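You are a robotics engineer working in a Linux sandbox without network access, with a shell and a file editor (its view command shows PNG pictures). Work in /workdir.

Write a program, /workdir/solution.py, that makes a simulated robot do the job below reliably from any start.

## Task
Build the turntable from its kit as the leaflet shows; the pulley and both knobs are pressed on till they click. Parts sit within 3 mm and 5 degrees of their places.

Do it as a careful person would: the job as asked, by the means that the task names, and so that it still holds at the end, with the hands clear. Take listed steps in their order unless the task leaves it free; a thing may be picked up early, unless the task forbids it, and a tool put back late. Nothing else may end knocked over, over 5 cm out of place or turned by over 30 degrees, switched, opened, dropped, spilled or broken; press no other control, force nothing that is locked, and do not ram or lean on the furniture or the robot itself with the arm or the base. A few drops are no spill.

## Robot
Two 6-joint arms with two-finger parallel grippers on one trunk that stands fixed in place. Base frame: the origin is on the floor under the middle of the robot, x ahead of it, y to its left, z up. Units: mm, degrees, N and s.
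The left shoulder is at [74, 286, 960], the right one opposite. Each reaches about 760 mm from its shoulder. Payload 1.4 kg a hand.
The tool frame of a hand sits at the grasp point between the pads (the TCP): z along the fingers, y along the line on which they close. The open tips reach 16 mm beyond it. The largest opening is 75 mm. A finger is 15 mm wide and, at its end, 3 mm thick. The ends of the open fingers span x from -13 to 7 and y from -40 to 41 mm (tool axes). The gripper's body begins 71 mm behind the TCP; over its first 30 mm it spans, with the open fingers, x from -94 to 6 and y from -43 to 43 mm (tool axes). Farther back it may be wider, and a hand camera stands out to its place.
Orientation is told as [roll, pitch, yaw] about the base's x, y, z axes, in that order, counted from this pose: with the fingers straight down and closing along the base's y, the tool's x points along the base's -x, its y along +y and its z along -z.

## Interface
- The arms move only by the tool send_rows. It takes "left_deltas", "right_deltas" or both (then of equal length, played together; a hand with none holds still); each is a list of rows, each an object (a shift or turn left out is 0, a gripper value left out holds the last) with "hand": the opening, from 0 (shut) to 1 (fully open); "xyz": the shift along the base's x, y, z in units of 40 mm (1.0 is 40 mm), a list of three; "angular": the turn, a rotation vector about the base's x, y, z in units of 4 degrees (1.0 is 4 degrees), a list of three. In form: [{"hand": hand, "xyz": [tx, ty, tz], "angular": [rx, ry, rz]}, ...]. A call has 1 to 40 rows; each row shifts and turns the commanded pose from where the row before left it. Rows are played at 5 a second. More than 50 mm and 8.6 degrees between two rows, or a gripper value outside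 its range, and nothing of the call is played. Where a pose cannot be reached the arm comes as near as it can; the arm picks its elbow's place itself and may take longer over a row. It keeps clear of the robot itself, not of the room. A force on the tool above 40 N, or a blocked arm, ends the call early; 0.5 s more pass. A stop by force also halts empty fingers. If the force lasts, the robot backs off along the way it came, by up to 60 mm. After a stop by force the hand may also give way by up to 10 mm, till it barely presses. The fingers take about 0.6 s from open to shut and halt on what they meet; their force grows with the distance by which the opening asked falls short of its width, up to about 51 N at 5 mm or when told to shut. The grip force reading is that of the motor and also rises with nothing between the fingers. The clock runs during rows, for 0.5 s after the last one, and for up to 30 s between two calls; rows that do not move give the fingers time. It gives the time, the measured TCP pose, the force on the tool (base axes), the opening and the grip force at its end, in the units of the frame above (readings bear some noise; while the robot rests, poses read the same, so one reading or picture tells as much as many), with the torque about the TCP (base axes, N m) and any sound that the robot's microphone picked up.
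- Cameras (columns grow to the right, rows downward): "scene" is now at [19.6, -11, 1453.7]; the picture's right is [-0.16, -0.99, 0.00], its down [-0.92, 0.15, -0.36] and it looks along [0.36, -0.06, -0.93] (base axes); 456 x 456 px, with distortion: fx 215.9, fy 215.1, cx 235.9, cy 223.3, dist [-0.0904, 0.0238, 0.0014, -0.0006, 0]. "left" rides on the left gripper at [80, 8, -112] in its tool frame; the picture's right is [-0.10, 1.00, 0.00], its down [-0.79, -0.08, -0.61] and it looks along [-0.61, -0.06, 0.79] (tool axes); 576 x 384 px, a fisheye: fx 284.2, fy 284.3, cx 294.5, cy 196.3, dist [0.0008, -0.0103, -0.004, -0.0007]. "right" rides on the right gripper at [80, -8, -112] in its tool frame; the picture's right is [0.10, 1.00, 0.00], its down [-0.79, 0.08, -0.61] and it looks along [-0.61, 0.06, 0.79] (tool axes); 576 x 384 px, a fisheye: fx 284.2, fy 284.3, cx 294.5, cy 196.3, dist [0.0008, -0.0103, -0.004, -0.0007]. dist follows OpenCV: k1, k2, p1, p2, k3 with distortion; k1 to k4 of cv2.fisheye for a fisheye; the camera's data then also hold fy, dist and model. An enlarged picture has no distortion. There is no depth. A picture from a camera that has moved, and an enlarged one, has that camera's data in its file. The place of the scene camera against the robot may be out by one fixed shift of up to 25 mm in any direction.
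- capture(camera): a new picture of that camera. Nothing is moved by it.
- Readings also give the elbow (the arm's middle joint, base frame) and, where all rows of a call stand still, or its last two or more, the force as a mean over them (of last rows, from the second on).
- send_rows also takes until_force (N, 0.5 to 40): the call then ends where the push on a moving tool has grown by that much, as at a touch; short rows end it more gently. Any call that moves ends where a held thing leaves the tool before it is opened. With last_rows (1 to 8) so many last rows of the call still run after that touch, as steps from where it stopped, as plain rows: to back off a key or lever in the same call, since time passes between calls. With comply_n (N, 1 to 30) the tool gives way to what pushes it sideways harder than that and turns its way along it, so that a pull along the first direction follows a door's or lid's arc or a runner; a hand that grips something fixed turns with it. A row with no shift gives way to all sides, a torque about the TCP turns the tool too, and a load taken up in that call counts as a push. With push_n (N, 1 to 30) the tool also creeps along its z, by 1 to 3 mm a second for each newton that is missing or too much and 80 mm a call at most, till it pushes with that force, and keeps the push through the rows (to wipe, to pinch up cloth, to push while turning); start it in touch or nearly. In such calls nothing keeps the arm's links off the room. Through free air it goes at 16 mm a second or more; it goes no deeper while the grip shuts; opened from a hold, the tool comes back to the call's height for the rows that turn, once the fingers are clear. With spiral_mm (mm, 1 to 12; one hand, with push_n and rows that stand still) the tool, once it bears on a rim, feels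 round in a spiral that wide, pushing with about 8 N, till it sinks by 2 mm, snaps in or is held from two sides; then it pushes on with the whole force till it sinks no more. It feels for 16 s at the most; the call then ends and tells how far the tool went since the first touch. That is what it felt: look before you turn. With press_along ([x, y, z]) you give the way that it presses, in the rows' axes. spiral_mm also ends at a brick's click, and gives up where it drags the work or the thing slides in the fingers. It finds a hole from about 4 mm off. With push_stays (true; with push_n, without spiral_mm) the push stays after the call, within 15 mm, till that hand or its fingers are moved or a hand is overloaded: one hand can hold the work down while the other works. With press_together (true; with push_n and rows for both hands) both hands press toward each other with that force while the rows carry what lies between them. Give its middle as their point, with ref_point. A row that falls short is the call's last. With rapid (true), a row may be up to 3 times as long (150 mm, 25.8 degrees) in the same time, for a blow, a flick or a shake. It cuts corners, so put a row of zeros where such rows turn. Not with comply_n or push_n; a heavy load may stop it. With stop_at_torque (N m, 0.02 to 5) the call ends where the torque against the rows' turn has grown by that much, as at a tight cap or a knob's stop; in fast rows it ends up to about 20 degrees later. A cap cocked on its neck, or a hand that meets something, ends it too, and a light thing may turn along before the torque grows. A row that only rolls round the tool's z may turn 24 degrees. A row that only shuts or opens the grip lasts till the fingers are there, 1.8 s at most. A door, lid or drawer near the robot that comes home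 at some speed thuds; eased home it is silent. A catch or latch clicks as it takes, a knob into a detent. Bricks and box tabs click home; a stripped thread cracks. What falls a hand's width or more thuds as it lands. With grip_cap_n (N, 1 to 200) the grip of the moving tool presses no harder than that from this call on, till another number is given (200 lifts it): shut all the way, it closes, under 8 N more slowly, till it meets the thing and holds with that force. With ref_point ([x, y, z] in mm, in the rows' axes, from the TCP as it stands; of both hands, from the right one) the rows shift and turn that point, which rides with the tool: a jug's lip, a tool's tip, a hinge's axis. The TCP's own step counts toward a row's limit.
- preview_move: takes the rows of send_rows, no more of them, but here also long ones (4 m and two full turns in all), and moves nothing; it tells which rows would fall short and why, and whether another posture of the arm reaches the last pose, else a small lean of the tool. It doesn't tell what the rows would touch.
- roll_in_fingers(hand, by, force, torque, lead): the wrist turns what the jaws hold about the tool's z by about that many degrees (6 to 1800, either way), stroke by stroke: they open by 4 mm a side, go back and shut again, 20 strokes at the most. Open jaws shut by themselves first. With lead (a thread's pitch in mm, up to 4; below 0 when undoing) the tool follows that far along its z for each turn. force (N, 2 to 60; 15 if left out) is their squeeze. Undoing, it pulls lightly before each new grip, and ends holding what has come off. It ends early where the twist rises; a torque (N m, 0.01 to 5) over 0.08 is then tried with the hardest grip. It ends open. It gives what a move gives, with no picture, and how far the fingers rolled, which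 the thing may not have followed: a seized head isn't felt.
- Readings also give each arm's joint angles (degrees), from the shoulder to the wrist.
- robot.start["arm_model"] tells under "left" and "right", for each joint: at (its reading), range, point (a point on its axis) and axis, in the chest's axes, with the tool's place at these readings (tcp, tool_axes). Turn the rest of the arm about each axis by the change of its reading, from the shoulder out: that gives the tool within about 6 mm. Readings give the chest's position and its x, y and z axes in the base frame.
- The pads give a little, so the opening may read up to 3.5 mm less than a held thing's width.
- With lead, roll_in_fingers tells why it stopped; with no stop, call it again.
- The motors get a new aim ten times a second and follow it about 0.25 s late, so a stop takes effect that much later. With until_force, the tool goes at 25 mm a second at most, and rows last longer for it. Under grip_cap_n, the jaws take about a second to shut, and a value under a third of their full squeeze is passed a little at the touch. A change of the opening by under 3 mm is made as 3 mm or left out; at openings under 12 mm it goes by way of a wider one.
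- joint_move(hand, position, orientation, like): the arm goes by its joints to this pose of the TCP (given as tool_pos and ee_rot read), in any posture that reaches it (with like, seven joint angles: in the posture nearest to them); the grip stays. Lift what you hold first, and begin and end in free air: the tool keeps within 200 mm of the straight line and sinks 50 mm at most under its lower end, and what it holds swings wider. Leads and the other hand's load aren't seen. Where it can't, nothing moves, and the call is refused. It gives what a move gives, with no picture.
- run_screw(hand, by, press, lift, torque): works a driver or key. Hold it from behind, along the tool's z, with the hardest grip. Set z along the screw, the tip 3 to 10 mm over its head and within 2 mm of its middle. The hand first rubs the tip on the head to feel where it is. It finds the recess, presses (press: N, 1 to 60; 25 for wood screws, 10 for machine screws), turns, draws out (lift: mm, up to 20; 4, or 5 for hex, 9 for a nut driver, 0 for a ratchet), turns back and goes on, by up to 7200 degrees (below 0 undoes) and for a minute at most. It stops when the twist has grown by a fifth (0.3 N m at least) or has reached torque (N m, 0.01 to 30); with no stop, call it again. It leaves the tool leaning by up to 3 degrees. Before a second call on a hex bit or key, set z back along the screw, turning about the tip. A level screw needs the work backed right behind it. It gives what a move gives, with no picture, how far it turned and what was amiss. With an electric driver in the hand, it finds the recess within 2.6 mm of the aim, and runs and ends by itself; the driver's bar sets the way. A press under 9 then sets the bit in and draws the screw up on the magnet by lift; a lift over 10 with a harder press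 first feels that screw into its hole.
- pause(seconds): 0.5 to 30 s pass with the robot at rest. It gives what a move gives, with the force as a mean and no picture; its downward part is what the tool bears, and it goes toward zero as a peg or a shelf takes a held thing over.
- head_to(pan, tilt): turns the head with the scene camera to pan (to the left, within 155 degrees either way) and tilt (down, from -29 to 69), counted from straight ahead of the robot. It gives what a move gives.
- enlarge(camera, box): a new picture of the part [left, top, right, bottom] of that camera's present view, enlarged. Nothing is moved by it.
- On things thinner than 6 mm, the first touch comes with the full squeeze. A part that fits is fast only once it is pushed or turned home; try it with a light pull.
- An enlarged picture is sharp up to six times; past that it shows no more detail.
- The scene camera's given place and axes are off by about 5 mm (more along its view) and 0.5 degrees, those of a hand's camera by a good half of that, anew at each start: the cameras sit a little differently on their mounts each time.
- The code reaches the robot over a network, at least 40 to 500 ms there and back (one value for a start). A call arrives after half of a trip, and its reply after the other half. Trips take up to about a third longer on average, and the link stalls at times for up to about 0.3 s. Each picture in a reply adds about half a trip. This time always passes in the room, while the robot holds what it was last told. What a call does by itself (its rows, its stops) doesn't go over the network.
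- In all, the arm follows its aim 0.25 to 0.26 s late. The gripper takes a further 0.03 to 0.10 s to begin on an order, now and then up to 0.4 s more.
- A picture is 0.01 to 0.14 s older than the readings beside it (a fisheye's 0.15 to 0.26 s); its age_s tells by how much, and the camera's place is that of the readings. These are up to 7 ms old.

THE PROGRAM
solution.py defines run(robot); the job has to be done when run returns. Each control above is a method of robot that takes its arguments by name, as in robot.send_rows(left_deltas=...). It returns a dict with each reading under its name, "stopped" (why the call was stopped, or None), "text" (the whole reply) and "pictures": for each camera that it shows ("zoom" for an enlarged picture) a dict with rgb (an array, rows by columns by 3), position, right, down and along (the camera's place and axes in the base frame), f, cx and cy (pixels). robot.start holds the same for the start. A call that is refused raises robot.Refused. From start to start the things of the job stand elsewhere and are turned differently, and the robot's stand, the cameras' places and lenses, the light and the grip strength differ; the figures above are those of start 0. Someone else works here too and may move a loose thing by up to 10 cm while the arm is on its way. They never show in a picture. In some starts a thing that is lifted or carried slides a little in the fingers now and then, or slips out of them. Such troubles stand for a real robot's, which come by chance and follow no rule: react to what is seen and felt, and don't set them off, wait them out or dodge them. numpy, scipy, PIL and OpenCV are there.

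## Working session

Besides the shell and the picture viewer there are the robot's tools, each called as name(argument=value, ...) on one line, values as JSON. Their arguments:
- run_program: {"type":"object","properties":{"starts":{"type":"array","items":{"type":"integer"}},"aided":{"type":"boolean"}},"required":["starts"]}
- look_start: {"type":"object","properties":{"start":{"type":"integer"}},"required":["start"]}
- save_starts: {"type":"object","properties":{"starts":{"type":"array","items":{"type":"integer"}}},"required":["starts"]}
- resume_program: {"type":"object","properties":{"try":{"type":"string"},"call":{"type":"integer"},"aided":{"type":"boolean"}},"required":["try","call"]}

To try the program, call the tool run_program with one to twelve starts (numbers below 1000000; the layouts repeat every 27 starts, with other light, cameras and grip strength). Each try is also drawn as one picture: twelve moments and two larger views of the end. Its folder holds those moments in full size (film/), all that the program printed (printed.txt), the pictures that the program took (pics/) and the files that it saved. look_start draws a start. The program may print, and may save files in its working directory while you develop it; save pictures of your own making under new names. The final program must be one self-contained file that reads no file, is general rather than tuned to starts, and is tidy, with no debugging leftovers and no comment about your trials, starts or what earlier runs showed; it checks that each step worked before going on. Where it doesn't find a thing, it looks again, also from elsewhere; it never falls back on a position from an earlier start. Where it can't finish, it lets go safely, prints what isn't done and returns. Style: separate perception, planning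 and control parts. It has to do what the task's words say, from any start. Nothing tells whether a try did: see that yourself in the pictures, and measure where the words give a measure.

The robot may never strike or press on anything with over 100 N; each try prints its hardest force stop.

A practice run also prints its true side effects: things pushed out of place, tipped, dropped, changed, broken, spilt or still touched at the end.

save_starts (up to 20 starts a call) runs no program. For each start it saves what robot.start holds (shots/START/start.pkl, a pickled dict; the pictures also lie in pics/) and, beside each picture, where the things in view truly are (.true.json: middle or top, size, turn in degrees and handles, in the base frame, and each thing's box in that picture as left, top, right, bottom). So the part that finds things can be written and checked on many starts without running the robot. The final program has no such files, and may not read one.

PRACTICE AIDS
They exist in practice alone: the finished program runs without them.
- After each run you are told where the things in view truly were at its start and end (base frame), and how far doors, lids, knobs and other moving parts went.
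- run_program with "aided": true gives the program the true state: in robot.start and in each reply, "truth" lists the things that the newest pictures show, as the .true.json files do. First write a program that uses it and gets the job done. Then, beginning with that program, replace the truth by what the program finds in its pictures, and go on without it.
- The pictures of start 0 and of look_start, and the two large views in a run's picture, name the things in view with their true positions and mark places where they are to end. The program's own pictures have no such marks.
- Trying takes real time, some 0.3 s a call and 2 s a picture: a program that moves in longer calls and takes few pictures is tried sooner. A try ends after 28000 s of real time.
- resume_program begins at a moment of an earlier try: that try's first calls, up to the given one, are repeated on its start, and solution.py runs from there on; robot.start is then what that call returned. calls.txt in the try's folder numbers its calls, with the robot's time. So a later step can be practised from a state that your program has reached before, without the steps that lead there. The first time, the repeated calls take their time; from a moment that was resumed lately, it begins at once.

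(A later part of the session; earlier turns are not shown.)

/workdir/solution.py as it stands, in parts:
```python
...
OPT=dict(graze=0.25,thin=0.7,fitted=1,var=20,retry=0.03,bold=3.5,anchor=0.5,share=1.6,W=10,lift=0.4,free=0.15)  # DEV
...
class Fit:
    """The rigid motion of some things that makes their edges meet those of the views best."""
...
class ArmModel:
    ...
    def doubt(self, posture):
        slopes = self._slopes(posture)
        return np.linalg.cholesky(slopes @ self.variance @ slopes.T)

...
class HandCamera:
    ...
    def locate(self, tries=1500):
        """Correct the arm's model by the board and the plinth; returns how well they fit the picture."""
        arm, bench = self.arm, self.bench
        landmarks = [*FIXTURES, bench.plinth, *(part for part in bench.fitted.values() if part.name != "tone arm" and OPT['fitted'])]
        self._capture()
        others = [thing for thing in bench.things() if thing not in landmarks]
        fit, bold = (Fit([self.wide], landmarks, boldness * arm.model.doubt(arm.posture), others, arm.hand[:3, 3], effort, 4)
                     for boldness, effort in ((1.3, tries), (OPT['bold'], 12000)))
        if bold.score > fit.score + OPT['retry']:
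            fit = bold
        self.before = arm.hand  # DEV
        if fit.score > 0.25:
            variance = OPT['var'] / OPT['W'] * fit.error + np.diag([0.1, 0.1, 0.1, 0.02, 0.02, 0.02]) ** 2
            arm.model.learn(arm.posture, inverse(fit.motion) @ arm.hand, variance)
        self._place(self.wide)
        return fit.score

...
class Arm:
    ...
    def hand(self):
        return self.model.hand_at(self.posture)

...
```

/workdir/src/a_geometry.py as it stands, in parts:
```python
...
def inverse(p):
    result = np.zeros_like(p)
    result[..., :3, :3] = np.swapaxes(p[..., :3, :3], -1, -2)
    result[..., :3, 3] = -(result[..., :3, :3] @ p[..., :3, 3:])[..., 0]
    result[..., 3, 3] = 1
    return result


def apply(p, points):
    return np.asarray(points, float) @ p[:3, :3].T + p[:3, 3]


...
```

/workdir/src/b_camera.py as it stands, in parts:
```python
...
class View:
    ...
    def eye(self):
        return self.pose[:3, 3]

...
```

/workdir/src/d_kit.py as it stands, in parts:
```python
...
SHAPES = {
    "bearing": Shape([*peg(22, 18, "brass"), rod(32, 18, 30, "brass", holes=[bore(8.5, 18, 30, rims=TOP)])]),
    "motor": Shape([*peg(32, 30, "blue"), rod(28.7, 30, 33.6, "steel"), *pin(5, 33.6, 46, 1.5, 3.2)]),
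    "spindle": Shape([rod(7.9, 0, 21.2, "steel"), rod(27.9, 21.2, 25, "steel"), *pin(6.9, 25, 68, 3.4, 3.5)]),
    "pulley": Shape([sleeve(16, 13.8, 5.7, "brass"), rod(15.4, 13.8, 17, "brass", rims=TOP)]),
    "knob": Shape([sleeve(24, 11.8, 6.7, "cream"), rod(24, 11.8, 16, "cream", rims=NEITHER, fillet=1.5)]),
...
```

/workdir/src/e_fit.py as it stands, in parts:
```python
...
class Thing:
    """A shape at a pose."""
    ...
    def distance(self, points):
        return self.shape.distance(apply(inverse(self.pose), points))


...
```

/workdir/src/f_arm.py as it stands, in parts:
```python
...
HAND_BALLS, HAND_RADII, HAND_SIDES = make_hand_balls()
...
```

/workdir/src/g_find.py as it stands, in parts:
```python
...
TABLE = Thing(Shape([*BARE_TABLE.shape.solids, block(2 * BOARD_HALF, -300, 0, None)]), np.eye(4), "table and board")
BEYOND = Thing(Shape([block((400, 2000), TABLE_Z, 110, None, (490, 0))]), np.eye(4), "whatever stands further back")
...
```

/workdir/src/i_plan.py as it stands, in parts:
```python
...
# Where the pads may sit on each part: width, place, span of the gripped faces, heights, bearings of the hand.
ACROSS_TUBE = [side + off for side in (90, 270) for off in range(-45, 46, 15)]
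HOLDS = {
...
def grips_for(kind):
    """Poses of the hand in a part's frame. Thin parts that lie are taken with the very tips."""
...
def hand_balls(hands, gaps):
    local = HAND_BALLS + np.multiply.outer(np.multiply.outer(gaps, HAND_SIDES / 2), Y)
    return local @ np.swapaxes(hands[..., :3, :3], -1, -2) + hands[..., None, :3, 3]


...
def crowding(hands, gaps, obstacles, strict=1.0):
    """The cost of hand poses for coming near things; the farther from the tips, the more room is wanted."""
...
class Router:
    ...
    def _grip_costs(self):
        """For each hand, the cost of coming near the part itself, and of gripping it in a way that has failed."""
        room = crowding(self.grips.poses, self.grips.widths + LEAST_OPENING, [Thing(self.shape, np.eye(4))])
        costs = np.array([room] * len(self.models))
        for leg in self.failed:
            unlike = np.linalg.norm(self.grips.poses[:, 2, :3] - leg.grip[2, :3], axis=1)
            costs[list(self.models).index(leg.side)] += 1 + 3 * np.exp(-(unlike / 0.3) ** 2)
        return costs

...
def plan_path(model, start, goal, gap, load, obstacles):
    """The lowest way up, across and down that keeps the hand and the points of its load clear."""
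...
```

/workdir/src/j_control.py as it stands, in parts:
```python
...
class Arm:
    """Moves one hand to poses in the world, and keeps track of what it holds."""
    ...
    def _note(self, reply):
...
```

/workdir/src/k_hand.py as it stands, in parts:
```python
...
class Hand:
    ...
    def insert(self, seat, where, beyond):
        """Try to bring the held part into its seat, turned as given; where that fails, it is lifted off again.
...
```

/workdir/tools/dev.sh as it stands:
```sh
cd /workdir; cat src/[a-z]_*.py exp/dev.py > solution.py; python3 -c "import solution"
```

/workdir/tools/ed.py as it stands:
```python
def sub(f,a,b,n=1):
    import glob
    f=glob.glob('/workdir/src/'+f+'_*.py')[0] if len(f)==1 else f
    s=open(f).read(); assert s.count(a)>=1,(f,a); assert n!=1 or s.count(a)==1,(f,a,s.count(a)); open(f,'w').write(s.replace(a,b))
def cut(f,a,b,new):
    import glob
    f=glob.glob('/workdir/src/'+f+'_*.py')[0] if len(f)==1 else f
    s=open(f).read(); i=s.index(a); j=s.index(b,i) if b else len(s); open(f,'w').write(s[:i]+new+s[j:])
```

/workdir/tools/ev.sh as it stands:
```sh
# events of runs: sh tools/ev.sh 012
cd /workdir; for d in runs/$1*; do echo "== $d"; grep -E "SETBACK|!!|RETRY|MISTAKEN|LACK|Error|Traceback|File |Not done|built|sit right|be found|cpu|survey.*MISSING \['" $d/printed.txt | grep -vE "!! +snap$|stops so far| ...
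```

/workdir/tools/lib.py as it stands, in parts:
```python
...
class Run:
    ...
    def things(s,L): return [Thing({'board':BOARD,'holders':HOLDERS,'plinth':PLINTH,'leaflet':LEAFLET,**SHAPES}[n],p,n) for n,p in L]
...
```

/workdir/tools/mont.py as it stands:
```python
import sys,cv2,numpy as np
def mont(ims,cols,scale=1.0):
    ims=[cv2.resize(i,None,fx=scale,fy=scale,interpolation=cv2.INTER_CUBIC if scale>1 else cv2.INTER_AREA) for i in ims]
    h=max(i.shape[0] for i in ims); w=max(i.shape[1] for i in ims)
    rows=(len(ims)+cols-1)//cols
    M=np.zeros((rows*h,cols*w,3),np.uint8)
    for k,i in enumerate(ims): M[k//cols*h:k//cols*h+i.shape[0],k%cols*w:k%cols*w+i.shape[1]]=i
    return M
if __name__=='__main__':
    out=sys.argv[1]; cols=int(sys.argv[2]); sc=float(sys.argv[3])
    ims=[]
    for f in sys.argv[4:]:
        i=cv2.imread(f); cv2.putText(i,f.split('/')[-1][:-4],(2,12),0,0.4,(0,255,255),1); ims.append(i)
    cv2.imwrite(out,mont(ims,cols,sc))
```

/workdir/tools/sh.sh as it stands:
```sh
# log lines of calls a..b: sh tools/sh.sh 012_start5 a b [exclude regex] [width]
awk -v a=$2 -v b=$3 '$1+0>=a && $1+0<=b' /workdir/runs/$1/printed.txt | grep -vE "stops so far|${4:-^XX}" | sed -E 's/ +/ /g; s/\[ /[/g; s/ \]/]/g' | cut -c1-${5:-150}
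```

```bash
cd /workdir && sh tools/sh.sh 014_start2 581 625 "loc|track" 190 | head -30;  sh tools/sh.sh 014_start2 549 566 "loc|track" 190 | head -5; cat > /tmp/lk.py <<'EOF'
import sys; sys.path.insert(0,'/workdir/tools')
from lib import *
r=Run('014_start10'); f0,f1=r.fits[457],r.fits[460]
class Rob: pass
rob=Rob(); rob.start=r.log[0][2]; a=Arm(rob,f0['side']); a._note(r.log[546][2]); a.model.base=f0['hand']@inverse(a.hand)
O=[t for t in r.things(f0['others']) if t.name!='board']+[TABLE,BEYOND]
held=inverse(f0['hand'])@f0['things'][0][1]
P=plan_path(a.model,f0['hand'],f1['hand'],14.5,apply(held,SHAPES['pillar'].hull),O)
t,rise,C,aside,wanted,hands=plan_path.info
print(plan_path.lack,t,rise)
for o in O:
    l=(wanted-o.distance(C))*(aside>1)
    if l.max()>0: print(o.name,l.max(),l.argmax(),C[l.argmax()],aside[l.argmax()])
print(f0['hand'].round(2)); print(hands[::2,:3,3].round())
EOF
python3 /tmp/lk.py; grep -n "BEYOND\|^TABLE" src/g_find.py
```

```text
 581 891 SETBACK the platter slipped out of the fingers
 595 900 survey True 14s [-19.8 -0.1 0.] t0.0 -90.0 mat [174 287 8] t0 0.89; platter [-88 301 7] t0 0.77; tone arm [101 -303 12] t1 0.72; ring [-179 -138 8] t4 0.74; rest [16 -270 34] t1 0.7
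 595 900 leg platter left [30.4 -0. 11.2] ax[-20. 0.] lean 20 cost 5.8 b 0 0.0s
 598 926 inspect True #843 0.81,0.81,0.77/1382 platter [-88.4 301.9 0.] t0.0
 598 926 leg platter left [30.4 -0. 11.2] ax[-20. 0.] lean 20 cost 5.3 b 0 0.0s
 608 937 grip 11.6 52.2 [30. -0.1 11.2] ax[-20. -0.1]
 611 939 held #856 0.83,0.83/1560 [30.2 0. 10.9] ax[-20. 0.1] at [-90. 301.3 23.2] t0.4
 611 939 next [-31.8 34.9 56.] t0.0 lean 20 True 0.0s
 614 946 held #859 0.82,0.82/1565 [30.2 -0. 10.9] ax[-20. 0.1] at [-32.8 36.2 110.9] t0.0
 615 946 seat #861 0.77/65 [-32. 35. 56.] [-0.2 0.2]
 618 949 held #863 0.81,0.81/1563 [30.2 -0. 10.9] ax[-20. 0.1] at [-31.7 35.4 100.2] t0.2
 618 949 lined [0.4 0.3 -1.3] [0.2 -0.1 0.1] 1
 621 952 held #866 0.81,0.81/1562 [30.2 -0. 10.9] ax[-20. 0.1] at [-32.1 34.5 94.2] t0.2
 621 952 lower to 37.5 at [-0. -0.5 38.2] [0.2 -0.1 0.1] F [0.3 0. -2.8] 
 622 955 lower to 31.1 at [0.4 0.4 30.4] [0. -0. 0.3] F [0.7 -0.8 -0.9] 
 623 957 lower to 24.0 at [0.9 1.1 23.5] [0. 0.1 0.3] F [0. -0.1 -1.7] 
 624 959 lower to 16.9 at [0.4 0.8 16.4] [0. 0.1 0.3] F [1.3 -1. -2.] 
 625 961 lower to 9.7 at [0.6 0.6 9.4] [0. 0.1 0.2] F [-0.7 1.6 -2.2] 
 563 848 survey True 12s [-19.8 -0.1 0.] t0.0 -90.0 mat [174 287 8] t0 0.89; platter [-86 302 7] t0 0.76; tone arm [101 -303 12] t1 0.69; ring [-179 -138 8] t5 0.77; rest [16 -270 34] t1 0.6
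 563 848 leg platter left [30.4 -0. 11.2] ax[-20. 0.] lean 20 cost 5.8 b 0 0.0s
 566 872 inspect True #827 0.81,0.81,0.78/1385 platter [-86.1 302.3 0.] t0.0
 566 872 leg platter left [30.4 -0. 11.2] ax[-20. 0.] lean 20 cost 5.3 b 0 0.0s
13.96003997468522 False 75
whatever stands further back 13.96003997468522 101 [ 297.72 -297.23  101.43] 14.478971977942685
[[  -0.7     0.03    0.72  236.85]
 [   0.14    0.98    0.1  -294.96]
 [  -0.7     0.17   -0.69   37.51]
 [   0.      0.      0.      1.  ]]
[[ 237. -295.   38.]
 [ 237. -295.   64.]
 [ 237. -295.  106.]
 [ 235. -295.  114.]
 [ 223. -291.  115.]
 [ 197. -287.  118.]
 [ 154. -285.  121.]
 [  97. -288.  123.]
 [  33. -299.  122.]
 [ -27. -314.  119.]
 [ -73. -329.  116.]
 [ -97. -339.  114.]
 [-100. -340.  106.]
 [-100. -340.   64.]
 [-100. -340.   38.]]
9:TABLE_AREA = np.array([[-230.0, -495.0], [310.0, 495.0]])
12:TABLE = Thing(Shape([*BARE_TABLE.shape.solids, block(2 * BOARD_HALF, -300, 0, None)]), np.eye(4), "table and board")
13:BEYOND = Thing(Shape([block((400, 2000), TABLE_Z, 110, None, (490, 0))]), np.eye(4), "whatever stands further back")
```

```bash
cd /workdir && cat > /tmp/e.py <<'EOF'
exec(open('tools/ed.py').read())
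sub('i',"""        costs = np.array([room] * len(self.models))
""","""        overlap = (HAND_RADII - self.shape.distance(hand_balls(self.grips.poses, self.grips.widths))).max(1)
        costs = np.array([room + 3 * np.maximum(overlap - 0.2, 0)] * len(self.models))
""")
EOF
python3 /tmp/e.py; python3 - <<'EOF'
import sys; sys.path.insert(0,'/workdir/tools')
from lib import *
for k in SHAPES:
    g=grips_for(k); o=(HAND_RADII-SHAPES[k].distance(hand_balls(g.poses,g.widths))).max(1); room=crowding(g.poses,g.widths+10,[Thing(SHAPES[k],np.eye(4))])
    print(k,len(o),(room<10).sum(),((o>0.2)&(room<10)).sum(),o[room<10].max().round(1))
g=grips_for('tone arm'); o=(HAND_RADII-SHAPES['tone arm'].distance(hand_balls(g.poses,g.widths))).max(1)
print(o[:3*14*29].reshape(3,14,29)[:,:,[10,15,20]].transpose(2,0,1).reshape(9,14).round(1))
EOF
```

```text
bearing 224 224 0 -0.1
motor 280 280 0 -0.1
spindle 388 242 1 0.5
pulley 291 291 0 -0.1
knob 168 168 0 -0.1
idler 120 120 0 -0.1
platter 360 194 0 -0.1
mat 90 53 0 -0.1
rest 280 280 0 -0.1
pillar 321 261 1 1.3
tone arm 1380 737 55 1.8
weight 224 127 0 -0.2
ring 90 90 0 -0.1
[[ 2.4  5.1  0.1 -0.2  2.9  5.5  3.6  5.6  7.3 19.9 32.7 -0.5 -0.5  3.2]
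 [ 1.3  0.9 -0.1 -0.1 -0.1 -0.2 -0.3  0.5  2.3 -0.2 -0.2 -0.1 -0.1  0.2]
 [ 3.1 -0.2  2.9 -0.3 -0.3 -0.2  5.   0.5  6.   3.4  9.7 18.  18.6 -0.5]
 [ 3.1  2.1 -0.1 -0.1 -0.2  5.   3.2  4.2  5.8 11.8 16.  16.5  4.4  6.8]
 [ 2.5  4.3  1.4 -0.5  8.3  3.  -0.2  0.5  0.4 -0.1 -0.2 -0.3 -0.3 -0.3]
 [ 2.3 -0.2 -0.1 -0.1 -0.1 -0.1  2.9 -0.2  1.4 -0.1 -0.  -0.1 13.3  5.5]
 [ 1.9  0.6 -0.3 -0.2 -0.2  0.8  3.6  3.5  0.9 -0.2 -0.2 -0.3  5.8  3.1]
 [ 2.9  3.6  3.7 -0.2  0.8  2.7  1.9  4.4  0.6  3.2 -0.2 -0.2 -0.1 -0.1]
 [ 0.9 -0.2 -0.3 -0.3 -0.3 -0.2 -0.2 -0.1 -0.1 -0.1 -0.1 -0.2 -0.2 -0.3]]
```

```bash
cd /workdir && cat > /tmp/e.py <<'EOF'
exec(open('tools/ed.py').read())
cut('i',"        overlap = (HAND_RADII","        for leg in self.failed","        costs = np.array([room] * len(self.models))\n")
EOF
python3 /tmp/e.py; cat tools/plans.py; grep -h "leg tone arm" runs/01[234]*/printed.txt | awk '{$1="";$2="";print}' | cut -c1-100 | uniq | head -20; grep -A2 -h "grip 2[01]\.[0-9]" runs/01[34]*/printed.txt | grep held | grep "/[3-9][0-9][0-9] " | head -0
```

```text
import sys; sys.path.insert(0,'/workdir/tools')
from lib import *
def sim(s,only=None):
    L,B=pickle.load(open(f'/workdir/layouts/{s}.pkl','rb')); b=Bench()
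    b.plinth=Thing(PLINTH,L[0][1],'plinth'); b.leaflet=Thing(LEAFLET,L[-1][1],'leaflet'); b.trunk=Thing(TRUNK,pose(None,(0,0,960)-B),'trunk')
    b.loose=[Thing(SHAPES[n],p,n) for n,p in L[1:-1]]; eye=np.array([20,0,1450])-B
    b.loose=[settled(t,eye) or t for t in b.loose]
    M={h:ArmModel(np.add((0,0,960),r)) for h,r in ARM_ROOTS.items()}
    for m in M.values(): m.base=pose(None,-B)
    H={h:m.hand_at(Hand.PARKED*(np.sign(m.root[1]+B[1]),1,1,1,1,np.sign(m.root[1]+B[1]))) for h,m in M.items()}; out=[]; t0=time.time()
    for seat in BUILD_ORDER:
        P=[p for p in b.loose if p.name==seat.kind]; o=seat.label.replace(' ','')[:6]+':'
        if P and (not only or seat.label in only):
            p=P[0]
            for k in range(5):
                R=Router(seat.kind,b.place_of(seat),seat.entry-seat.home+12,M,b.obstacles(p)); leg=R.first_leg(p,H,0.6)
                if np.isinf(leg.cost): o+='FAIL'; break
                p.pose=leg.part; LH=leg.part@leg.grip; held=inverse(leg.grip); w,seated=R.next_place(leg.side,held,leg.width); g=w@inverse(held)
                plan_path(M[leg.side],shifted(LH,LIFT*Z),shifted(g,(seat.entry-seat.home+12 if seated else 12)*Z),leg.width,apply(held,p.shape.hull),b.obstacles(p))
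                o+=('%.0f='%leg.cost if k==0 else '')+'%s%.0f>%.0f'%(leg.side[0].upper(),angle_between(LH[:3,2],-Z),angle_between(g[:3,2],-Z))+('LACK%.0f'%plan_path.lack if plan_path.lack>1 else '')
                if only and plan_path.lack>1:
                    tk,ri,c,a,wn,hs=plan_path.info; print(tk,ri,hs[0,:3,3],hs[-1,:3,3],c[24])
                    for ob in b.obstacles(p):
                        l=wn-ob.distance(c); k=l.argmax()
                        if l[k]>1: print(ob.name,k,len(HAND_BALLS),c[k],a[k],l[k])
                if seated: break
                t=angle_between(w[:3,2],Z); o+='(t%.0f)'%t if t>1 else ','; p.pose=w
                if 1<t<45: p.pose=pose(None,p.middle*(1,1,0))
            out.append(o)
        if P: b.loose.remove(P[0])
        b.fitted[seat.label]=Thing(SHAPES[seat.kind],b.place_of(seat),seat.kind)
    print(s,'%.0fs'%(time.time()-t0),' '.join(out),flush=True)
if __name__=='__main__': sim(int(sys.argv[1]),sys.argv[2:])
  leg tone arm right [-1.1 -0. 22. ] ax[5. 0.] lean 5 cost 1.6 b 0 0.0s
  leg tone arm right [-1.1 -0. 22. ] ax[5. 0.] lean 5 cost 1.0 b 0 0.0s
  leg tone arm right [-1.1 -0. 22. ] ax[5. 0.] lean 5 cost 1.7 b 0 0.1s
  leg tone arm right [-1.1 -0. 22. ] ax[5. 0.] lean 5 cost 1.0 b 0 0.1s
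  leg tone arm right [ 1.1 -0. 22. ] ax[-5. 0.] lean 5 cost 1.3 b 0 0.1s
  leg tone arm right [ 1.1 -0. 22. ] ax[-5. 0.] lean 5 cost 0.7 b 0 0.1s
  leg tone arm right [ 4.3 0. 21.2] ax[-20. 0.] lean 20 cost 2.5 b 0 0.0s
  leg tone arm right [ 4.3 0. 21.2] ax[-20. 0.] lean 20 cost 1.7 b 0 0.0s
  leg tone arm right [ 3.2 -0. 21.6] ax[-15. 0.] lean 15 cost 1.8 b 0 0.0s
  leg tone arm right [ 3.2 -0. 21.6] ax[-15. 0.] lean 15 cost 1.2 b 0 0.1s
  leg tone arm right [ 6.2 0. 20.3] ax[-30. 0.] lean 29 cost 2.9 b 0 0.0s
  leg tone arm right [ 5.3 0. 20.8] ax[-25. 0.] lean 25 cost 2.5 b 0 0.0s
  leg tone arm right [-4.3 -0. 21.2] ax[20. 0.] lean 20 cost 3.3 b 0 0.0s
  leg tone arm right [-1.1 0. 22. ] ax[5. 0.] lean 6 cost 3.5 b 0 0.0s
  leg tone arm right [-3.2 -0. 21.6] ax[15. 0.] lean 15 cost 7.2 b 0 0.0s
  leg tone arm right [-1.1 0. 22. ] ax[5. 0.] lean 5 cost 17.0 b 1 9.6s
  leg tone arm right [ 4.3 0. 21.2] ax[-20. 0.] lean 21 cost 3.4 b 0 0.0s
  leg tone arm right [ 4.3 0. 21.2] ax[-20. 0.] lean 20 cost 2.7 b 0 0.0s
```

```bash
cd /workdir && python3 - <<'EOF'
import sys; sys.path.insert(0,'/workdir/tools')
from lib import *
for d in sorted(glob.glob('runs/01[1-4]*')):
    r=Run(d[5:]); out=[]
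    for f in r.fits:
        if f['things'][0][0]=='tone arm' and f['what']=='measure_held':
            h=inverse(f['hand'])@f['motion']@f['things'][0][1]; 
            if f['k']['tries']==800: out.append('%.0f(%.2f)'%(np.degrees(np.arcsin(h[1,1])),f['score']))
    print(d,' '.join(out[:14]),h[0,1].round(1) if out else '')
EOF
```

```text
Traceback (most recent call last):
  File "<stdin>", line 5, in <module>
AttributeError: 'Run' object has no attribute 'fits'. Did you mean: 'fit'?
```

```bash
cd /workdir && python3 - <<'EOF'
import sys; sys.path.insert(0,'/workdir/tools')
from lib import *
for d in sorted(glob.glob('runs/01[1-4]*')):
    r=Run(d[5:]); out=[]
    for f in getattr(r,'fits',[]):
        if f['things'][0][0]=='tone arm' and f['what']=='measure_held':
            h=inverse(f['hand'])@f['motion']@f['things'][0][1]; 
            if f['k'].get('tries')==800: out.append('%.0f(%.2f)'%(np.degrees(np.arcsin(h[1,1])),f['score']))
    if out: print(d,' '.join(out[:14]),h[0,1].round(1) if out else '')
EOF
```

```text
(no output)
```

```bash
cd /workdir && python3 - <<'EOF'
import sys; sys.path.insert(0,'/workdir/tools')
from lib import *
for d in sorted(glob.glob('runs/01[1-4]*')):
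    r=Run(d[5:]); out=[]; last=None
    for f in getattr(r,'fits',[]):
        if f['things'][0][0]=='tone arm' and f['what']=='measure_held' and f['views'][0][0]!=last:
            last=f['views'][0][0]; h=inverse(f['hand'])@f['motion']@f['things'][0][1]; 
            out.append('%.0f(%.2f)'%(np.degrees(np.arcsin(h[1,1])),f['score']))
    if out: print(d,' '.join(out[:14]),h[0,1].round(1) if out else '')
EOF
```

```text
runs/012_start12 -15(0.30) -19(0.42) -20(0.65) -20(0.64) -20(0.65) -21(0.65) -21(0.63) 0.9
runs/013_start12 -17(0.40) -20(0.64) -20(0.66) -20(0.65) -20(0.64) 0.9
runs/013_start5 16(0.30) 17(0.39) 18(0.44) 21(0.69) 21(0.69) 21(0.69) 21(0.69) -0.9
runs/014_start10 14(0.24) 20(0.68) 20(0.70) 20(0.68) 20(0.69) 20(0.65) -0.9
runs/014_start13 16(0.30) 20(0.67) 20(0.55) 20(0.57) 20(0.57) 20(0.57) 20(0.57) -0.9
runs/014_start2 30(0.60) 30(0.66) 30(0.66) 30(0.65) 29(0.69) 29(0.63) -0.8
runs/014_start7 -31(0.30) -31(0.32) -31(0.17) -31(0.29) -30(0.29) -17(0.29) -19(0.47) -20(0.60) -20(0.62) -20(0.62) -20(0.64) -20(0.61) 0.9
```

```bash
cd /workdir && sed -i 's/for off in range(-45, 46, 15)\]/for off in range(-40, 41, 20)]/' src/i_plan.py && sed -i 's/settled(t,eye)/settled(t,unit(t.middle-eye))/' tools/plans.py && sh tools/dev.sh && export OMP_NUM_THREADS=1 && (for s in 0 1 3 4 7; do python3 tools/plans.py $s "tone arm"; done > /tmp/o1 & for s in 8 12 14 17 23; do python3 tools/plans.py $s "tone arm"; done > /tmp/o2; wait; cat /tmp/o1 /tmp/o2); python3 tools/insp.py 014_start2 | tail -5 | cut -c1-200; rm -rf bak/src_015; cp -r src bak/src_015
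```

```text
0 0s tonear:1=R5>5
1 12s tonear:13=R25>25,L40>40
3 0s tonear:6=R30>30
4 18s tonear:8=R15>15,L5>5
7 0s tonear:4=R20>20
8 0s tonear:6=R25>25
12 0s tonear:2=R0>0
14 20s tonear:9=R15>15,L0>0
17 10s tonear:11=R30>30,L20>20
23 0s tonear:5=R45>45
_start2 #12 bear 0 0.39>0.02 t1 bot 0.0 7s | _start2 #391 knob 1 0.67>0.72 t86 bot -9.0 5s | _start2 #508 knob 1 0.82>0.85 t90 bot 1.5 5s | _start2 #595 knob 1 0.56>0.70 t90 bot -0.0 4s | _start2 #101
```

```bash
cd /workdir && grep -m3 "inspect" runs/014_start2/printed.txt | cut -c1-150
```

```text
  38   88   inspect False #11 0.06,0.05,0.05,0.05,0.04,0.04,0.05,0.07,0.08,0.05,0.05,0.05,0.05,0.03,0.02,0.03,0.03,0.04,0.04,0.07,0.07,0.05,0.07,0.05,
  56  140   inspect True #135 0.90,0.90,0.86/205 bearing [ -46.5 -182.6    0. ] t0.0
 101  194   inspect True #175 0.72,0.72,0.71/326 motor [ -22.8 -287.1    0. ] t0.0
```

run_program(starts=[27,28,30,31,33,35])

```text
start 27: the program ran to its end; ended at 54 s after 18 calls; force stops 0; side effects: none; picture: runs/015_start27/film.png
truly, at the start (base frame, mm): turntable plinth middle [415.0, -50.0, 797.0], turned -90.0 degrees; brass bearing middle [266.0, -79.0, 774.0], turned 109.0 degrees; steel spindle middle [363.0, -488.0, 793.0], turned -41.0 degrees; spoked platter middle [345.0, 250.0, 766.0], turned -90.0 degrees; cork mat middle [597.0, 272.0, 766.0], turned -176.0 degrees; record weight middle [303.0, -277.0, 772.0], turned 92.0 degrees; blue motor middle [593.0, -129.0, 782.0], turned 33.0 degrees; idler wheel middle [470.0, -474.0, 764.0], turned 28.0 degrees; arm pillar middle [358.0, -238.0, 796.0], turned 12.0 degrees; arm rest middle [450.0, -320.0, 793.0], turned -90.0 degrees; tone arm middle [536.0, -353.0, 771.0], turned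 0.0 degrees; counterweight ring middle [591.0, -256.0, 766.0], turned 155.0 degrees; brass pulley middle [409.0, -369.0, 767.0], turned -46.0 degrees; cream knob middle [251.0, -184.0, 767.0], turned -123.0 degrees; cream knob middle [488.0, -344.0, 767.0], turned -62.0 degrees; turntable kit board middle [435.0, -50.0, 766.0], turned -90.0 degrees
truly, at the end (base frame, mm): turntable plinth middle [415.0, -50.0, 797.0], turned -90.0 degrees; brass bearing middle [266.0, -79.0, 774.0], turned 109.0 degrees; steel spindle middle [363.0, -488.0, 793.0], turned -41.0 degrees; spoked platter middle [345.0, 250.0, 766.0], turned -90.0 degrees; cork mat middle [597.0, 272.0, 766.0], turned -176.0 degrees; record weight middle [303.0, -277.0, 772.0], turned 92.0 degrees; blue motor middle [593.0, -129.0, 782.0], turned 33.0 degrees; idler wheel middle [470.0, -474.0, 764.0], turned 28.0 degrees; arm pillar middle [358.0, -238.0, 796.0], turned 12.0 degrees; arm rest middle [450.0, -320.0, 793.0], turned -90.0 degrees; tone arm middle [536.0, -353.0, 771.0], turned 0.0 degrees; counterweight ring middle [591.0, -256.0, 766.0], turned 155.0 degrees; brass pulley middle [409.0, -369.0, 767.0], turned -46.0 degrees; cream knob middle [251.0, -184.0, 767.0], turned -123.0 degrees; cream knob middle [488.0, -344.0, 767.0], turned -62.0 degrees; turntable kit board middle [435.0, -50.0, 766.0], turned -90.0 degrees

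start 28: the program ran to its end; ended at 47 s after 18 calls; force stops 0; side effects: none; picture: runs/015_start28/film.png
truly, at the start (base frame, mm): turntable plinth middle [515.0, 83.0, 797.0], turned 6.0 degrees; brass bearing middle [442.0, -90.0, 774.0], turned -65.0 degrees; steel spindle middle [487.0, -276.0, 793.0], turned -51.0 degrees; spoked platter middle [445.0, 350.0, 766.0], turned -90.0 degrees; cork mat middle [712.0, 319.0, 766.0], turned -175.0 degrees; record weight middle [380.0, -327.0, 772.0], turned 136.0 degrees; blue motor middle [545.0, -268.0, 782.0], turned 166.0 degrees; idler wheel middle [687.0, -321.0, 764.0], turned 0.0 degrees; arm pillar middle [529.0, -88.0, 796.0], turned -110.0 degrees; arm rest middle [550.0, -220.0, 793.0], turned -90.0 degrees; tone arm middle [617.0, -238.0, 771.0], turned 170.0 degrees; counterweight ring middle [627.0, -400.0, 762.0], turned -123.0 degrees; brass pulley middle [382.0, -384.0, 767.0], turned 154.0 degrees; cream knob middle [379.0, -89.0, 767.0], turned 147.0 degrees; cream knob middle [372.0, -195.0, 767.0], turned -7.0 degrees; turntable kit board middle [535.0, 50.0, 766.0], turned -90.0 degrees
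truly, at the end (base frame, mm): turntable plinth middle [515.0, 83.0, 797.0], turned 6.0 degrees; brass bearing middle [442.0, -90.0, 774.0], turned -65.0 degrees; steel spindle middle [487.0, -276.0, 793.0], turned -51.0 degrees; spoked platter middle [445.0, 350.0, 766.0], turned -90.0 degrees; cork mat middle [712.0, 319.0, 766.0], turned -175.0 degrees; record weight middle [380.0, -327.0, 772.0], turned 136.0 degrees; blue motor middle [545.0, -268.0, 782.0], turned 166.0 degrees; idler wheel middle [687.0, -321.0, 764.0], turned 0.0 degrees; arm pillar middle [529.0, -88.0, 796.0], turned -110.0 degrees; arm rest middle [550.0, -220.0, 793.0], turned -90.0 degrees; tone arm middle [617.0, -238.0, 771.0], turned 170.0 degrees; counterweight ring middle [627.0, -400.0, 762.0], turned -123.0 degrees; brass pulley middle [382.0, -384.0, 767.0], turned 154.0 degrees; cream knob middle [379.0, -89.0, 767.0], turned 147.0 degrees; cream knob middle [372.0, -195.0, 767.0], turned -7.0 degrees; turntable kit board middle [535.0, 50.0, 766.0], turned -90.0 degrees

start 30: the program ran to its end; ended at 56 s after 18 calls; force stops 0; side effects: none; picture: runs/015_start30/film.png
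truly, at the start (base frame, mm): turntable plinth middle [494.0, 20.0, 797.0], turned -176.0 degrees; brass bearing middle [363.0, -308.0, 774.0], turned 103.0 degrees; steel spindle middle [339.0, -137.0, 784.0], turned 121.0 degrees; spoked platter middle [445.0, 300.0, 766.0], turned -90.0 degrees; cork mat middle [678.0, 312.0, 766.0], turned -168.0 degrees; record weight middle [358.0, -383.0, 772.0], turned 109.0 degrees; blue motor middle [704.0, -309.0, 782.0], turned -46.0 degrees; idler wheel middle [429.0, -349.0, 764.0], turned 169.0 degrees; arm pillar middle [442.0, -173.0, 796.0], turned 58.0 degrees; arm rest middle [550.0, -270.0, 793.0], turned -90.0 degrees; tone arm middle [636.0, -303.0, 771.0], turned 0.0 degrees; counterweight ring middle [327.0, -211.0, 762.0], turned 84.0 degrees; brass pulley middle [485.0, -329.0, 767.0], turned 96.0 degrees; cream knob middle [607.0, -448.0, 763.0], turned -84.0 degrees; cream knob middle [496.0, -374.0, 767.0], turned 110.0 degrees; turntable kit board middle [535.0, 0.0, 766.0], turned -90.0 degrees
truly, at the end (base frame, mm): turntable plinth middle [494.0, 20.0, 797.0], turned -176.0 degrees; brass bearing middle [363.0, -308.0, 774.0], turned 103.0 degrees; steel spindle middle [339.0, -137.0, 784.0], turned 121.0 degrees; spoked platter middle [445.0, 300.0, 766.0], turned -90.0 degrees; cork mat middle [678.0, 312.0, 766.0], turned -168.0 degrees; record weight middle [358.0, -383.0, 772.0], turned 109.0 degrees; blue motor middle [704.0, -309.0, 782.0], turned -46.0 degrees; idler wheel middle [429.0, -349.0, 764.0], turned 169.0 degrees; arm pillar middle [442.0, -173.0, 796.0], turned 58.0 degrees; arm rest middle [550.0, -270.0, 793.0], turned -90.0 degrees; tone arm middle [636.0, -303.0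, 771.0], turned 0.0 degrees; counterweight ring middle [327.0, -211.0, 762.0], turned 84.0 degrees; brass pulley middle [485.0, -329.0, 767.0], turned 96.0 degrees; cream knob middle [607.0, -448.0, 763.0], turned -84.0 degrees; cream knob middle [496.0, -374.0, 767.0], turned 110.0 degrees; turntable kit board middle [535.0, 0.0, 766.0], turned -90.0 degrees

start 31: the program ran to its end; ended at 46 s after 18 calls; force stops 0; side effects: none; picture: runs/015_start31/film.png
truly, at the start (base frame, mm): turntable plinth middle [520.0, 10.0, 797.0], turned 80.0 degrees; brass bearing middle [356.0, -356.0, 774.0], turned 1.0 degrees; steel spindle middle [290.0, -378.0, 784.0], turned -150.0 degrees; spoked platter middle [439.0, 341.0, 766.0], turned -143.0 degrees; cork mat middle [671.0, 293.0, 766.0], turned 90.0 degrees; record weight middle [354.0, -417.0, 772.0], turned -10.0 degrees; blue motor middle [429.0, -345.0, 782.0], turned -64.0 degrees; idler wheel middle [650.0, -348.0, 764.0], turned 132.0 degrees; arm pillar middle [643.0, -198.0, 796.0], turned -115.0 degrees; arm rest middle [500.0, -270.0, 793.0], turned -90.0 degrees; tone arm middle [586.0, -303.0, 771.0], turned 0.0 degrees; counterweight ring middle [504.0, -317.0, 766.0], turned 22.0 degrees; brass pulley middle [303.0, -129.0, 767.0], turned -14.0 degrees; cream knob middle [387.0, -260.0, 767.0], turned 11.0 degrees; cream knob middle [286.0, -273.0, 763.0], turned 172.0 degrees; turntable kit board middle [485.0, 0.0, 766.0], turned -90.0 degrees
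truly, at the end (base frame, mm): turntable plinth middle [520.0, 10.0, 797.0], turned 80.0 degrees; brass bearing middle [356.0, -356.0, 774.0], turned 1.0 degrees; steel spindle middle [290.0, -378.0, 784.0], turned -150.0 degrees; spoked platter middle [439.0, 341.0, 766.0], turned -143.0 degrees; cork mat middle [671.0, 293.0, 766.0], turned 90.0 degrees; record weight middle [354.0, -417.0, 772.0], turned -10.0 degrees; blue motor middle [429.0, -345.0, 782.0], turned -64.0 degrees; idler wheel middle [650.0, -348.0, 764.0], turned 132.0 degrees; arm pillar middle [643.0, -198.0, 796.0], turned -115.0 degrees; arm rest middle [500.0, -270.0, 793.0], turned -90.0 degrees; tone arm middle [586.0, -303.0, 771.0], turned 0.0 degrees; counterweight ring middle [504.0, -317.0, 766.0], turned 22.0 degrees; brass pulley middle [303.0, -129.0, 767.0], turned -14.0 degrees; cream knob middle [387.0, -260.0, 767.0], turned 11.0 degrees; cream knob middle [286.0, -273.0, 763.0], turned 172.0 degrees; turntable kit board middle [485.0, 0.0, 766.0], turned -90.0 degrees

start 33: the program ran to its end; ended at 51 s after 18 calls; force stops 0; side effects: none; picture: runs/015_start33/film.png
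truly, at the start (base frame, mm): turntable plinth middle [465.0, 0.0, 797.0], turned -90.0 degrees; brass bearing middle [444.0, -399.0, 774.0], turned 147.0 degrees; steel spindle middle [638.0, -291.0, 793.0], turned 0.0 degrees; spoked platter middle [395.0, 300.0, 766.0], turned -90.0 degrees; cork mat middle [619.0, 358.0, 766.0], turned -158.0 degrees; record weight middle [375.0, -447.0, 770.0], turned 3.0 degrees; blue motor middle [307.0, -71.0, 782.0], turned 27.0 degrees; idler wheel middle [302.0, -428.0, 764.0], turned -6.0 degrees; arm pillar middle [650.0, 28.0, 796.0], turned -117.0 degrees; arm rest middle [500.0, -270.0, 793.0], turned -90.0 degrees; tone arm middle [586.0, -303.0, 771.0], turned 0.0 degrees; counterweight ring middle [551.0, -447.0, 763.0], turned 35.0 degrees; brass pulley middle [451.0, -297.0, 767.0], turned 179.0 degrees; cream knob middle [300.0, -143.0, 767.0], turned 157.0 degrees; cream knob middle [337.0, -300.0, 767.0], turned 84.0 degrees; turntable kit board middle [485.0, 0.0, 766.0], turned -90.0 degrees
truly, at the end (base frame, mm): turntable plinth middle [465.0, 0.0, 797.0], turned -90.0 degrees; brass bearing middle [444.0, -399.0, 774.0], turned 147.0 degrees; steel spindle middle [638.0, -291.0, 793.0], turned 0.0 degrees; spoked platter middle [395.0, 300.0, 766.0], turned -90.0 degrees; cork mat middle [619.0, 358.0, 766.0], turned -158.0 degrees; record weight middle [375.0, -447.0, 770.0], turned 3.0 degrees; blue motor middle [307.0, -71.0, 782.0], turned 27.0 degrees; idler wheel middle [302.0, -428.0, 764.0], turned -6.0 degrees; arm pillar middle [650.0, 28.0, 796.0], turned -117.0 degrees; arm rest middle [500.0, -270.0, 793.0], turned -90.0 degrees; tone arm middle [586.0, -303.0, 771.0], turned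 0.0 degrees; counterweight ring middle [551.0, -447.0, 763.0], turned 35.0 degrees; brass pulley middle [451.0, -297.0, 767.0], turned 179.0 degrees; cream knob middle [300.0, -143.0, 767.0], turned 157.0 degrees; cream knob middle [337.0, -300.0, 767.0], turned 84.0 degrees; turntable kit board middle [485.0, 0.0, 766.0], turned -90.0 degrees

start 35: the program ran to its end; ended at 44 s after 18 calls; force stops 0; side effects: none; picture: runs/015_start35/film.png
truly, at the start (base frame, mm): turntable plinth middle [539.0, -116.0, 797.0], turned 174.0 degrees; brass bearing middle [436.0, -302.0, 774.0], turned -90.0 degrees; steel spindle middle [499.0, -424.0, 793.0], turned 108.0 degrees; spoked platter middle [449.0, 244.0, 766.0], turned -89.0 degrees; cork mat middle [675.0, 195.0, 766.0], turned 76.0 degrees; record weight middle [419.0, -499.0, 772.0], turned 19.0 degrees; blue motor middle [348.0, -412.0, 782.0], turned 82.0 degrees; idler wheel middle [576.0, -532.0, 764.0], turned 85.0 degrees; arm pillar middle [686.0, -278.0, 796.0], turned -71.0 degrees; arm rest middle [550.0, -370.0, 793.0], turned -90.0 degrees; tone arm middle [636.0, -403.0, 771.0], turned 0.0 degrees; counterweight ring middle [462.0, -378.0, 766.0], turned 88.0 degrees; brass pulley middle [346.0, -227.0, 767.0], turned 80.0 degrees; cream knob middle [572.0, -416.0, 767.0], turned -145.0 degrees; cream knob middle [712.0, -443.0, 767.0], turned 52.0 degrees; turntable kit board middle [535.0, -100.0, 766.0], turned -90.0 degrees
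truly, at the end (base frame, mm): turntable plinth middle [539.0, -116.0, 797.0], turned 174.0 degrees; brass bearing middle [436.0, -302.0, 774.0], turned -90.0 degrees; steel spindle middle [499.0, -424.0, 793.0], turned 108.0 degrees; spoked platter middle [449.0, 244.0, 766.0], turned -89.0 degrees; cork mat middle [675.0, 195.0, 766.0], turned 76.0 degrees; record weight middle [419.0, -499.0, 772.0], turned 19.0 degrees; blue motor middle [348.0, -412.0, 782.0], turned 82.0 degrees; idler wheel middle [576.0, -532.0, 764.0], turned 85.0 degrees; arm pillar middle [686.0, -278.0, 796.0], turned -71.0 degrees; arm rest middle [550.0, -370.0, 793.0], turned -90.0 degrees; tone arm middle [636.0, -403.0, 771.0], turned 0.0 degrees; counterweight ring middle [462.0, -378.0, 766.0], turned 88.0 degrees; brass pulley middle [346.0, -227.0, 767.0], turned 80.0 degrees; cream knob middle [572.0, -416.0, 767.0], turned -145.0 degrees; cream knob middle [712.0, -443.0, 767.0], turned 52.0 degrees; turntable kit board middle [535.0, -100.0, 766.0], turned -90.0 degrees
```

```bash
cd /workdir && grep -B4 "Error" runs/015_start27/printed.txt | cut -c1-200
```

```text
    ^^^^^^^^^
  File "solution.py", line 1399, in <genexpr>
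    fit, bold = (Fit([self.wide], landmarks, boldness * arm.model.doubt(arm.posture), others, arm.hand[:3, 3], effort, 4)
                 ~~~^^^^^^^^^^^^^^^^^^^^^^^^^^^^^^^^^^^^^^^^^^^^^^^^^^^^^^^^^^^^^^^^^^^^^^^^^^^^^^^^^^^^^^^^^^^^^^^^^^^^^
TypeError: _fit() takes from 4 to 6 positional arguments but 8 were given
```

```bash
cd /workdir && cat > /tmp/e.py <<'EOF'
exec(open('tools/ed.py').read())
cut('h',"        fit, bold = (Fit(","        if bold.score",'''        doubt, pivot = arm.model.doubt(arm.posture), arm.hand[:3, 3]
        fit = Fit([self.wide], landmarks, 1.3 * doubt, others, pivot, tries=tries, step=4)
        bold = Fit([self.wide], landmarks, 3.5 * doubt, others, pivot, tries=12000, step=4)
''')
EOF
python3 /tmp/e.py; sh tools/dev.sh; python3 -m pyflakes solution.py 2>&1 | head; rm -rf bak/src_015 runs/015_*; cp -r src bak/src_016; df -h /workdir | tail -1
```

```text
python3.13: No module named pyflakes
/dev/vda        252G  4.4G   77G   6% /
```

run_program(starts=[27,28,30,31])

```text
start 27: the program ran to its end; ended at 983 s after 630 calls; force stops 0; side effects: none; picture: runs/016_start27/film.png
truly, at the start (base frame, mm): turntable plinth middle [415.0, -50.0, 797.0], turned -90.0 degrees; brass bearing middle [266.0, -79.0, 774.0], turned 109.0 degrees; steel spindle middle [363.0, -488.0, 793.0], turned -41.0 degrees; spoked platter middle [345.0, 250.0, 766.0], turned -90.0 degrees; cork mat middle [597.0, 272.0, 766.0], turned -176.0 degrees; record weight middle [303.0, -277.0, 772.0], turned 92.0 degrees; blue motor middle [593.0, -129.0, 782.0], turned 33.0 degrees; idler wheel middle [470.0, -474.0, 764.0], turned 28.0 degrees; arm pillar middle [358.0, -238.0, 796.0], turned 12.0 degrees; arm rest middle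 [450.0, -320.0, 793.0], turned -90.0 degrees; tone arm middle [536.0, -353.0, 771.0], turned 0.0 degrees; counterweight ring middle [591.0, -256.0, 766.0], turned 155.0 degrees; brass pulley middle [409.0, -369.0, 767.0], turned -46.0 degrees; cream knob middle [251.0, -184.0, 767.0], turned -123.0 degrees; cream knob middle [488.0, -344.0, 767.0], turned -62.0 degrees; turntable kit board middle [435.0, -50.0, 766.0], turned -90.0 degrees
truly, at the end (base frame, mm): turntable plinth middle [415.0, -50.0, 797.0], turned -90.0 degrees; steel spindle middle [402.0, -15.0, 823.0], turned -8.0 degrees; spoked platter middle [402.0, -16.0, 822.0], turned 180.0 degrees; cork mat middle [403.0, -15.0, 836.0], turned -66.0 degrees; record weight middle [403.0, -15.0, 857.0], turned 71.0 degrees; blue motor middle [500.0, 60.0, 804.0], turned 33.0 degrees; idler wheel middle [475.0, 57.0, 822.0], turned 148.0 degrees; arm pillar middle [477.0, -158.0, 818.0], turned 3.0 degrees; arm rest middle [395.0, -158.0, 815.0], turned -90.0 degrees; tone arm middle [414.0, -165.0, 845.0], turned -89.0 degrees; counterweight ring middle [508.0, -156.0, 846.0], turned 113.0 degrees; brass pulley middle [500.0, 60.0, 823.0], turned -67.0 degrees; cream knob middle [323.0, 78.0, 809.0], turned -113.0 degrees; cream knob middle [323.0, -122.0, 809.0], turned -42.0 degrees

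start 28: the program ran to its end; ended at 1142 s after 800 calls; force stops 0; side effects: none; picture: runs/016_start28/film.png
truly, at the start (base frame, mm): turntable plinth middle [515.0, 83.0, 797.0], turned 6.0 degrees; brass bearing middle [442.0, -90.0, 774.0], turned -65.0 degrees; steel spindle middle [487.0, -276.0, 793.0], turned -51.0 degrees; spoked platter middle [445.0, 350.0, 766.0], turned -90.0 degrees; cork mat middle [712.0, 319.0, 766.0], turned -175.0 degrees; record weight middle [380.0, -327.0, 772.0], turned 136.0 degrees; blue motor middle [545.0, -268.0, 782.0], turned 166.0 degrees; idler wheel middle [687.0, -321.0, 764.0], turned 0.0 degrees; arm pillar middle [529.0, -88.0, 796.0], turned -110.0 degrees; arm rest middle [550.0, -220.0, 793.0], turned -90.0 degrees; tone arm middle [617.0, -238.0, 771.0], turned 170.0 degrees; counterweight ring middle [627.0, -400.0, 762.0], turned -123.0 degrees; brass pulley middle [382.0, -384.0, 767.0], turned 154.0 degrees; cream knob middle [379.0, -89.0, 767.0], turned 147.0 degrees; cream knob middle [372.0, -195.0, 767.0], turned -7.0 degrees; turntable kit board middle [535.0, 50.0, 766.0], turned -90.0 degrees
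truly, at the end (base frame, mm): turntable plinth middle [515.0, 83.0, 797.0], turned 6.0 degrees; spoked platter middle [482.0, 66.0, 822.0], turned 141.0 degrees; cork mat middle [482.0, 66.0, 836.0], turned -178.0 degrees; record weight middle [483.0, 67.0, 857.0], turned -178.0 degrees; blue motor middle [396.0, 155.0, 804.0], turned 172.0 degrees; idler wheel middle [402.0, 131.0, 822.0], turned 66.0 degrees; arm pillar middle [616.0, 157.0, 818.0], turned -114.0 degrees; arm rest middle [624.0, 76.0, 815.0], turned 7.0 degrees; tone arm middle [628.0, 95.0, 845.0], turned 5.0 degrees; counterweight ring middle [614.0, 188.0, 846.0], turned -28.0 degrees; brass pulley middle [396.0, 155.0, 823.0], turned -162.0 degrees; cream knob middle [398.0, -22.0, 809.0], turned -176.0 degrees; cream knob middle [597.0, 0.0, 809.0], turned 39.0 degrees

start 30: the program ran to its end; ended at 1240 s after 691 calls; force stops 0; side effects: none; picture: runs/016_start30/film.png
truly, at the start (base frame, mm): turntable plinth middle [494.0, 20.0, 797.0], turned -176.0 degrees; brass bearing middle [363.0, -308.0, 774.0], turned 103.0 degrees; steel spindle middle [339.0, -137.0, 784.0], turned 121.0 degrees; spoked platter middle [445.0, 300.0, 766.0], turned -90.0 degrees; cork mat middle [678.0, 312.0, 766.0], turned -168.0 degrees; record weight middle [358.0, -383.0, 772.0], turned 109.0 degrees; blue motor middle [704.0, -309.0, 782.0], turned -46.0 degrees; idler wheel middle [429.0, -349.0, 764.0], turned 169.0 degrees; arm pillar middle [442.0, -173.0, 796.0], turned 58.0 degrees; arm rest middle [550.0, -270.0, 793.0], turned -90.0 degrees; tone arm middle [636.0, -303.0, 771.0], turned 0.0 degrees; counterweight ring middle [327.0, -211.0, 762.0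], turned 84.0 degrees; brass pulley middle [485.0, -329.0, 767.0], turned 96.0 degrees; cream knob middle [607.0, -448.0, 763.0], turned -84.0 degrees; cream knob middle [496.0, -374.0, 767.0], turned 110.0 degrees; turntable kit board middle [535.0, 0.0, 766.0], turned -90.0 degrees
truly, at the end (base frame, mm): turntable plinth middle [494.0, 20.0, 797.0], turned -176.0 degrees; steel spindle middle [528.0, 34.0, 823.0], turned 145.0 degrees; spoked platter middle [529.0, 34.0, 822.0], turned -86.0 degrees; cork mat middle [529.0, 34.0, 836.0], turned 157.0 degrees; record weight middle [528.0, 35.0, 857.0], turned 134.0 degrees; blue motor middle [610.0, -57.0, 804.0], turned 8.0 degrees; idler wheel middle [605.0, -32.0, 822.0], turned -168.0 degrees; arm pillar middle [391.0, -49.0, 818.0], turned 3.0 degrees; arm rest middle [385.0, 32.0, 815.0], turned 5.0 degrees; tone arm middle [380.0, 14.0, 845.0], turned -176.0 degrees; counterweight ring middle [393.0, -79.0, 846.0], turned 81.0 degrees; brass pulley middle [610.0, -57.0, 823.0], turned 59.0 degrees; cream knob middle [416.0, 107.0, 809.0], turned 21.0 degrees; cream knob middle [615.0, 121.0, 809.0], turned -85.0 degrees

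start 31: the program ran to its end; ended at 1276 s after 362 calls; force stops 2, the hardest at 122 N; side effects: none; picture: runs/016_start31/film.png
truly, at the start (base frame, mm): turntable plinth middle [520.0, 10.0, 797.0], turned 80.0 degrees; brass bearing middle [356.0, -356.0, 774.0], turned 1.0 degrees; steel spindle middle [290.0, -378.0, 784.0], turned -150.0 degrees; spoked platter middle [439.0, 341.0, 766.0], turned -143.0 degrees; cork mat middle [671.0, 293.0, 766.0], turned 90.0 degrees; record weight middle [354.0, -417.0, 772.0], turned -10.0 degrees; blue motor middle [429.0, -345.0, 782.0], turned -64.0 degrees; idler wheel middle [650.0, -348.0, 764.0], turned 132.0 degrees; arm pillar middle [643.0, -198.0, 796.0], turned -115.0 degrees; arm rest middle [500.0, -270.0, 793.0], turned -90.0 degrees; tone arm middle [586.0, -303.0, 771.0], turned 0.0 degrees; counterweight ring middle [504.0, -317.0, 766.0], turned 22.0 degrees; brass pulley middle [303.0, -129.0, 767.0], turned -14.0 degrees; cream knob middle [387.0, -260.0, 767.0], turned 11.0 degrees; cream knob middle [286.0, -273.0, 763.0], turned 172.0 degrees; turntable kit board middle [485.0, 0.0, 766.0], turned -90.0 degrees
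truly, at the end (base frame, mm): turntable plinth middle [560.0, 41.0, 797.0], turned 82.0 degrees; brass bearing middle [567.0, 5.0, 796.0], turned 44.0 degrees; steel spindle middle [290.0, -378.0, 784.0], turned -150.0 degrees; spoked platter middle [468.0, 367.0, 766.0], turned -143.0 degrees; cork mat middle [700.0, 321.0, 766.0], turned 91.0 degrees; record weight middle [388.0, -392.0, 772.0], turned -10.0 degrees; blue motor middle [314.0, -328.0, 767.0], turned -94.0 degrees; idler wheel middle [685.0, -320.0, 764.0], turned 132.0 degrees; arm pillar middle [642.0, -195.0, 776.0], turned -72.0 degrees; arm rest middle [535.0, -243.0, 793.0], turned -89.0 degrees; tone arm middle [619.0, -276.0, 771.0], turned 0.0 degrees; counterweight ring middle [538.0, -291.0, 766.0], turned 23.0 degrees; brass pulley middle [336.0, -104.0, 767.0], turned -14.0 degrees; cream knob middle [421.0, -234.0, 767.0], turned 11.0 degrees; cream knob middle [294.0, -273.0, 758.0], turned 174.0 degrees
```

```bash
cd /workdir && sh tools/ev.sh 016 170 22
```

```text
== runs/016_start27
2x 14 11 survey MISSING ['knob']
The turntable is built.
630x983 cpu 197
== runs/016_start28
motor: doesn't sit right
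377x542 !! stopped in row 3 (left hand): the held thing left the tool; the commanded p
378x544 SETBACK the platter slipped out of the fingers
The turntable is built.
800x1142 cpu 260
== runs/016_start30
554x970 SETBACK the tone arm can't be made out in the fingers
The turntable is built.
691x1239 cpu 239
== runs/016_start31
95x142 !! stopped in row 8 (right hand): the force on the tool passed its limit at 12
105x158 !! stopped in row 18 (right hand): the force on the tool passed its limit at 4
110x163 RETRY motor
111x176 SETBACK the right hand didn't get where it was to go
139x203 survey MISSING ['motor', 'spindle', 'pillar']
motor: can't be found
Not done: motor, spindle, pulley, tone knob, volume knob, idler, platter, mat, rest, pillar, tone arm, weight, ring
362x1276 cpu 510
```

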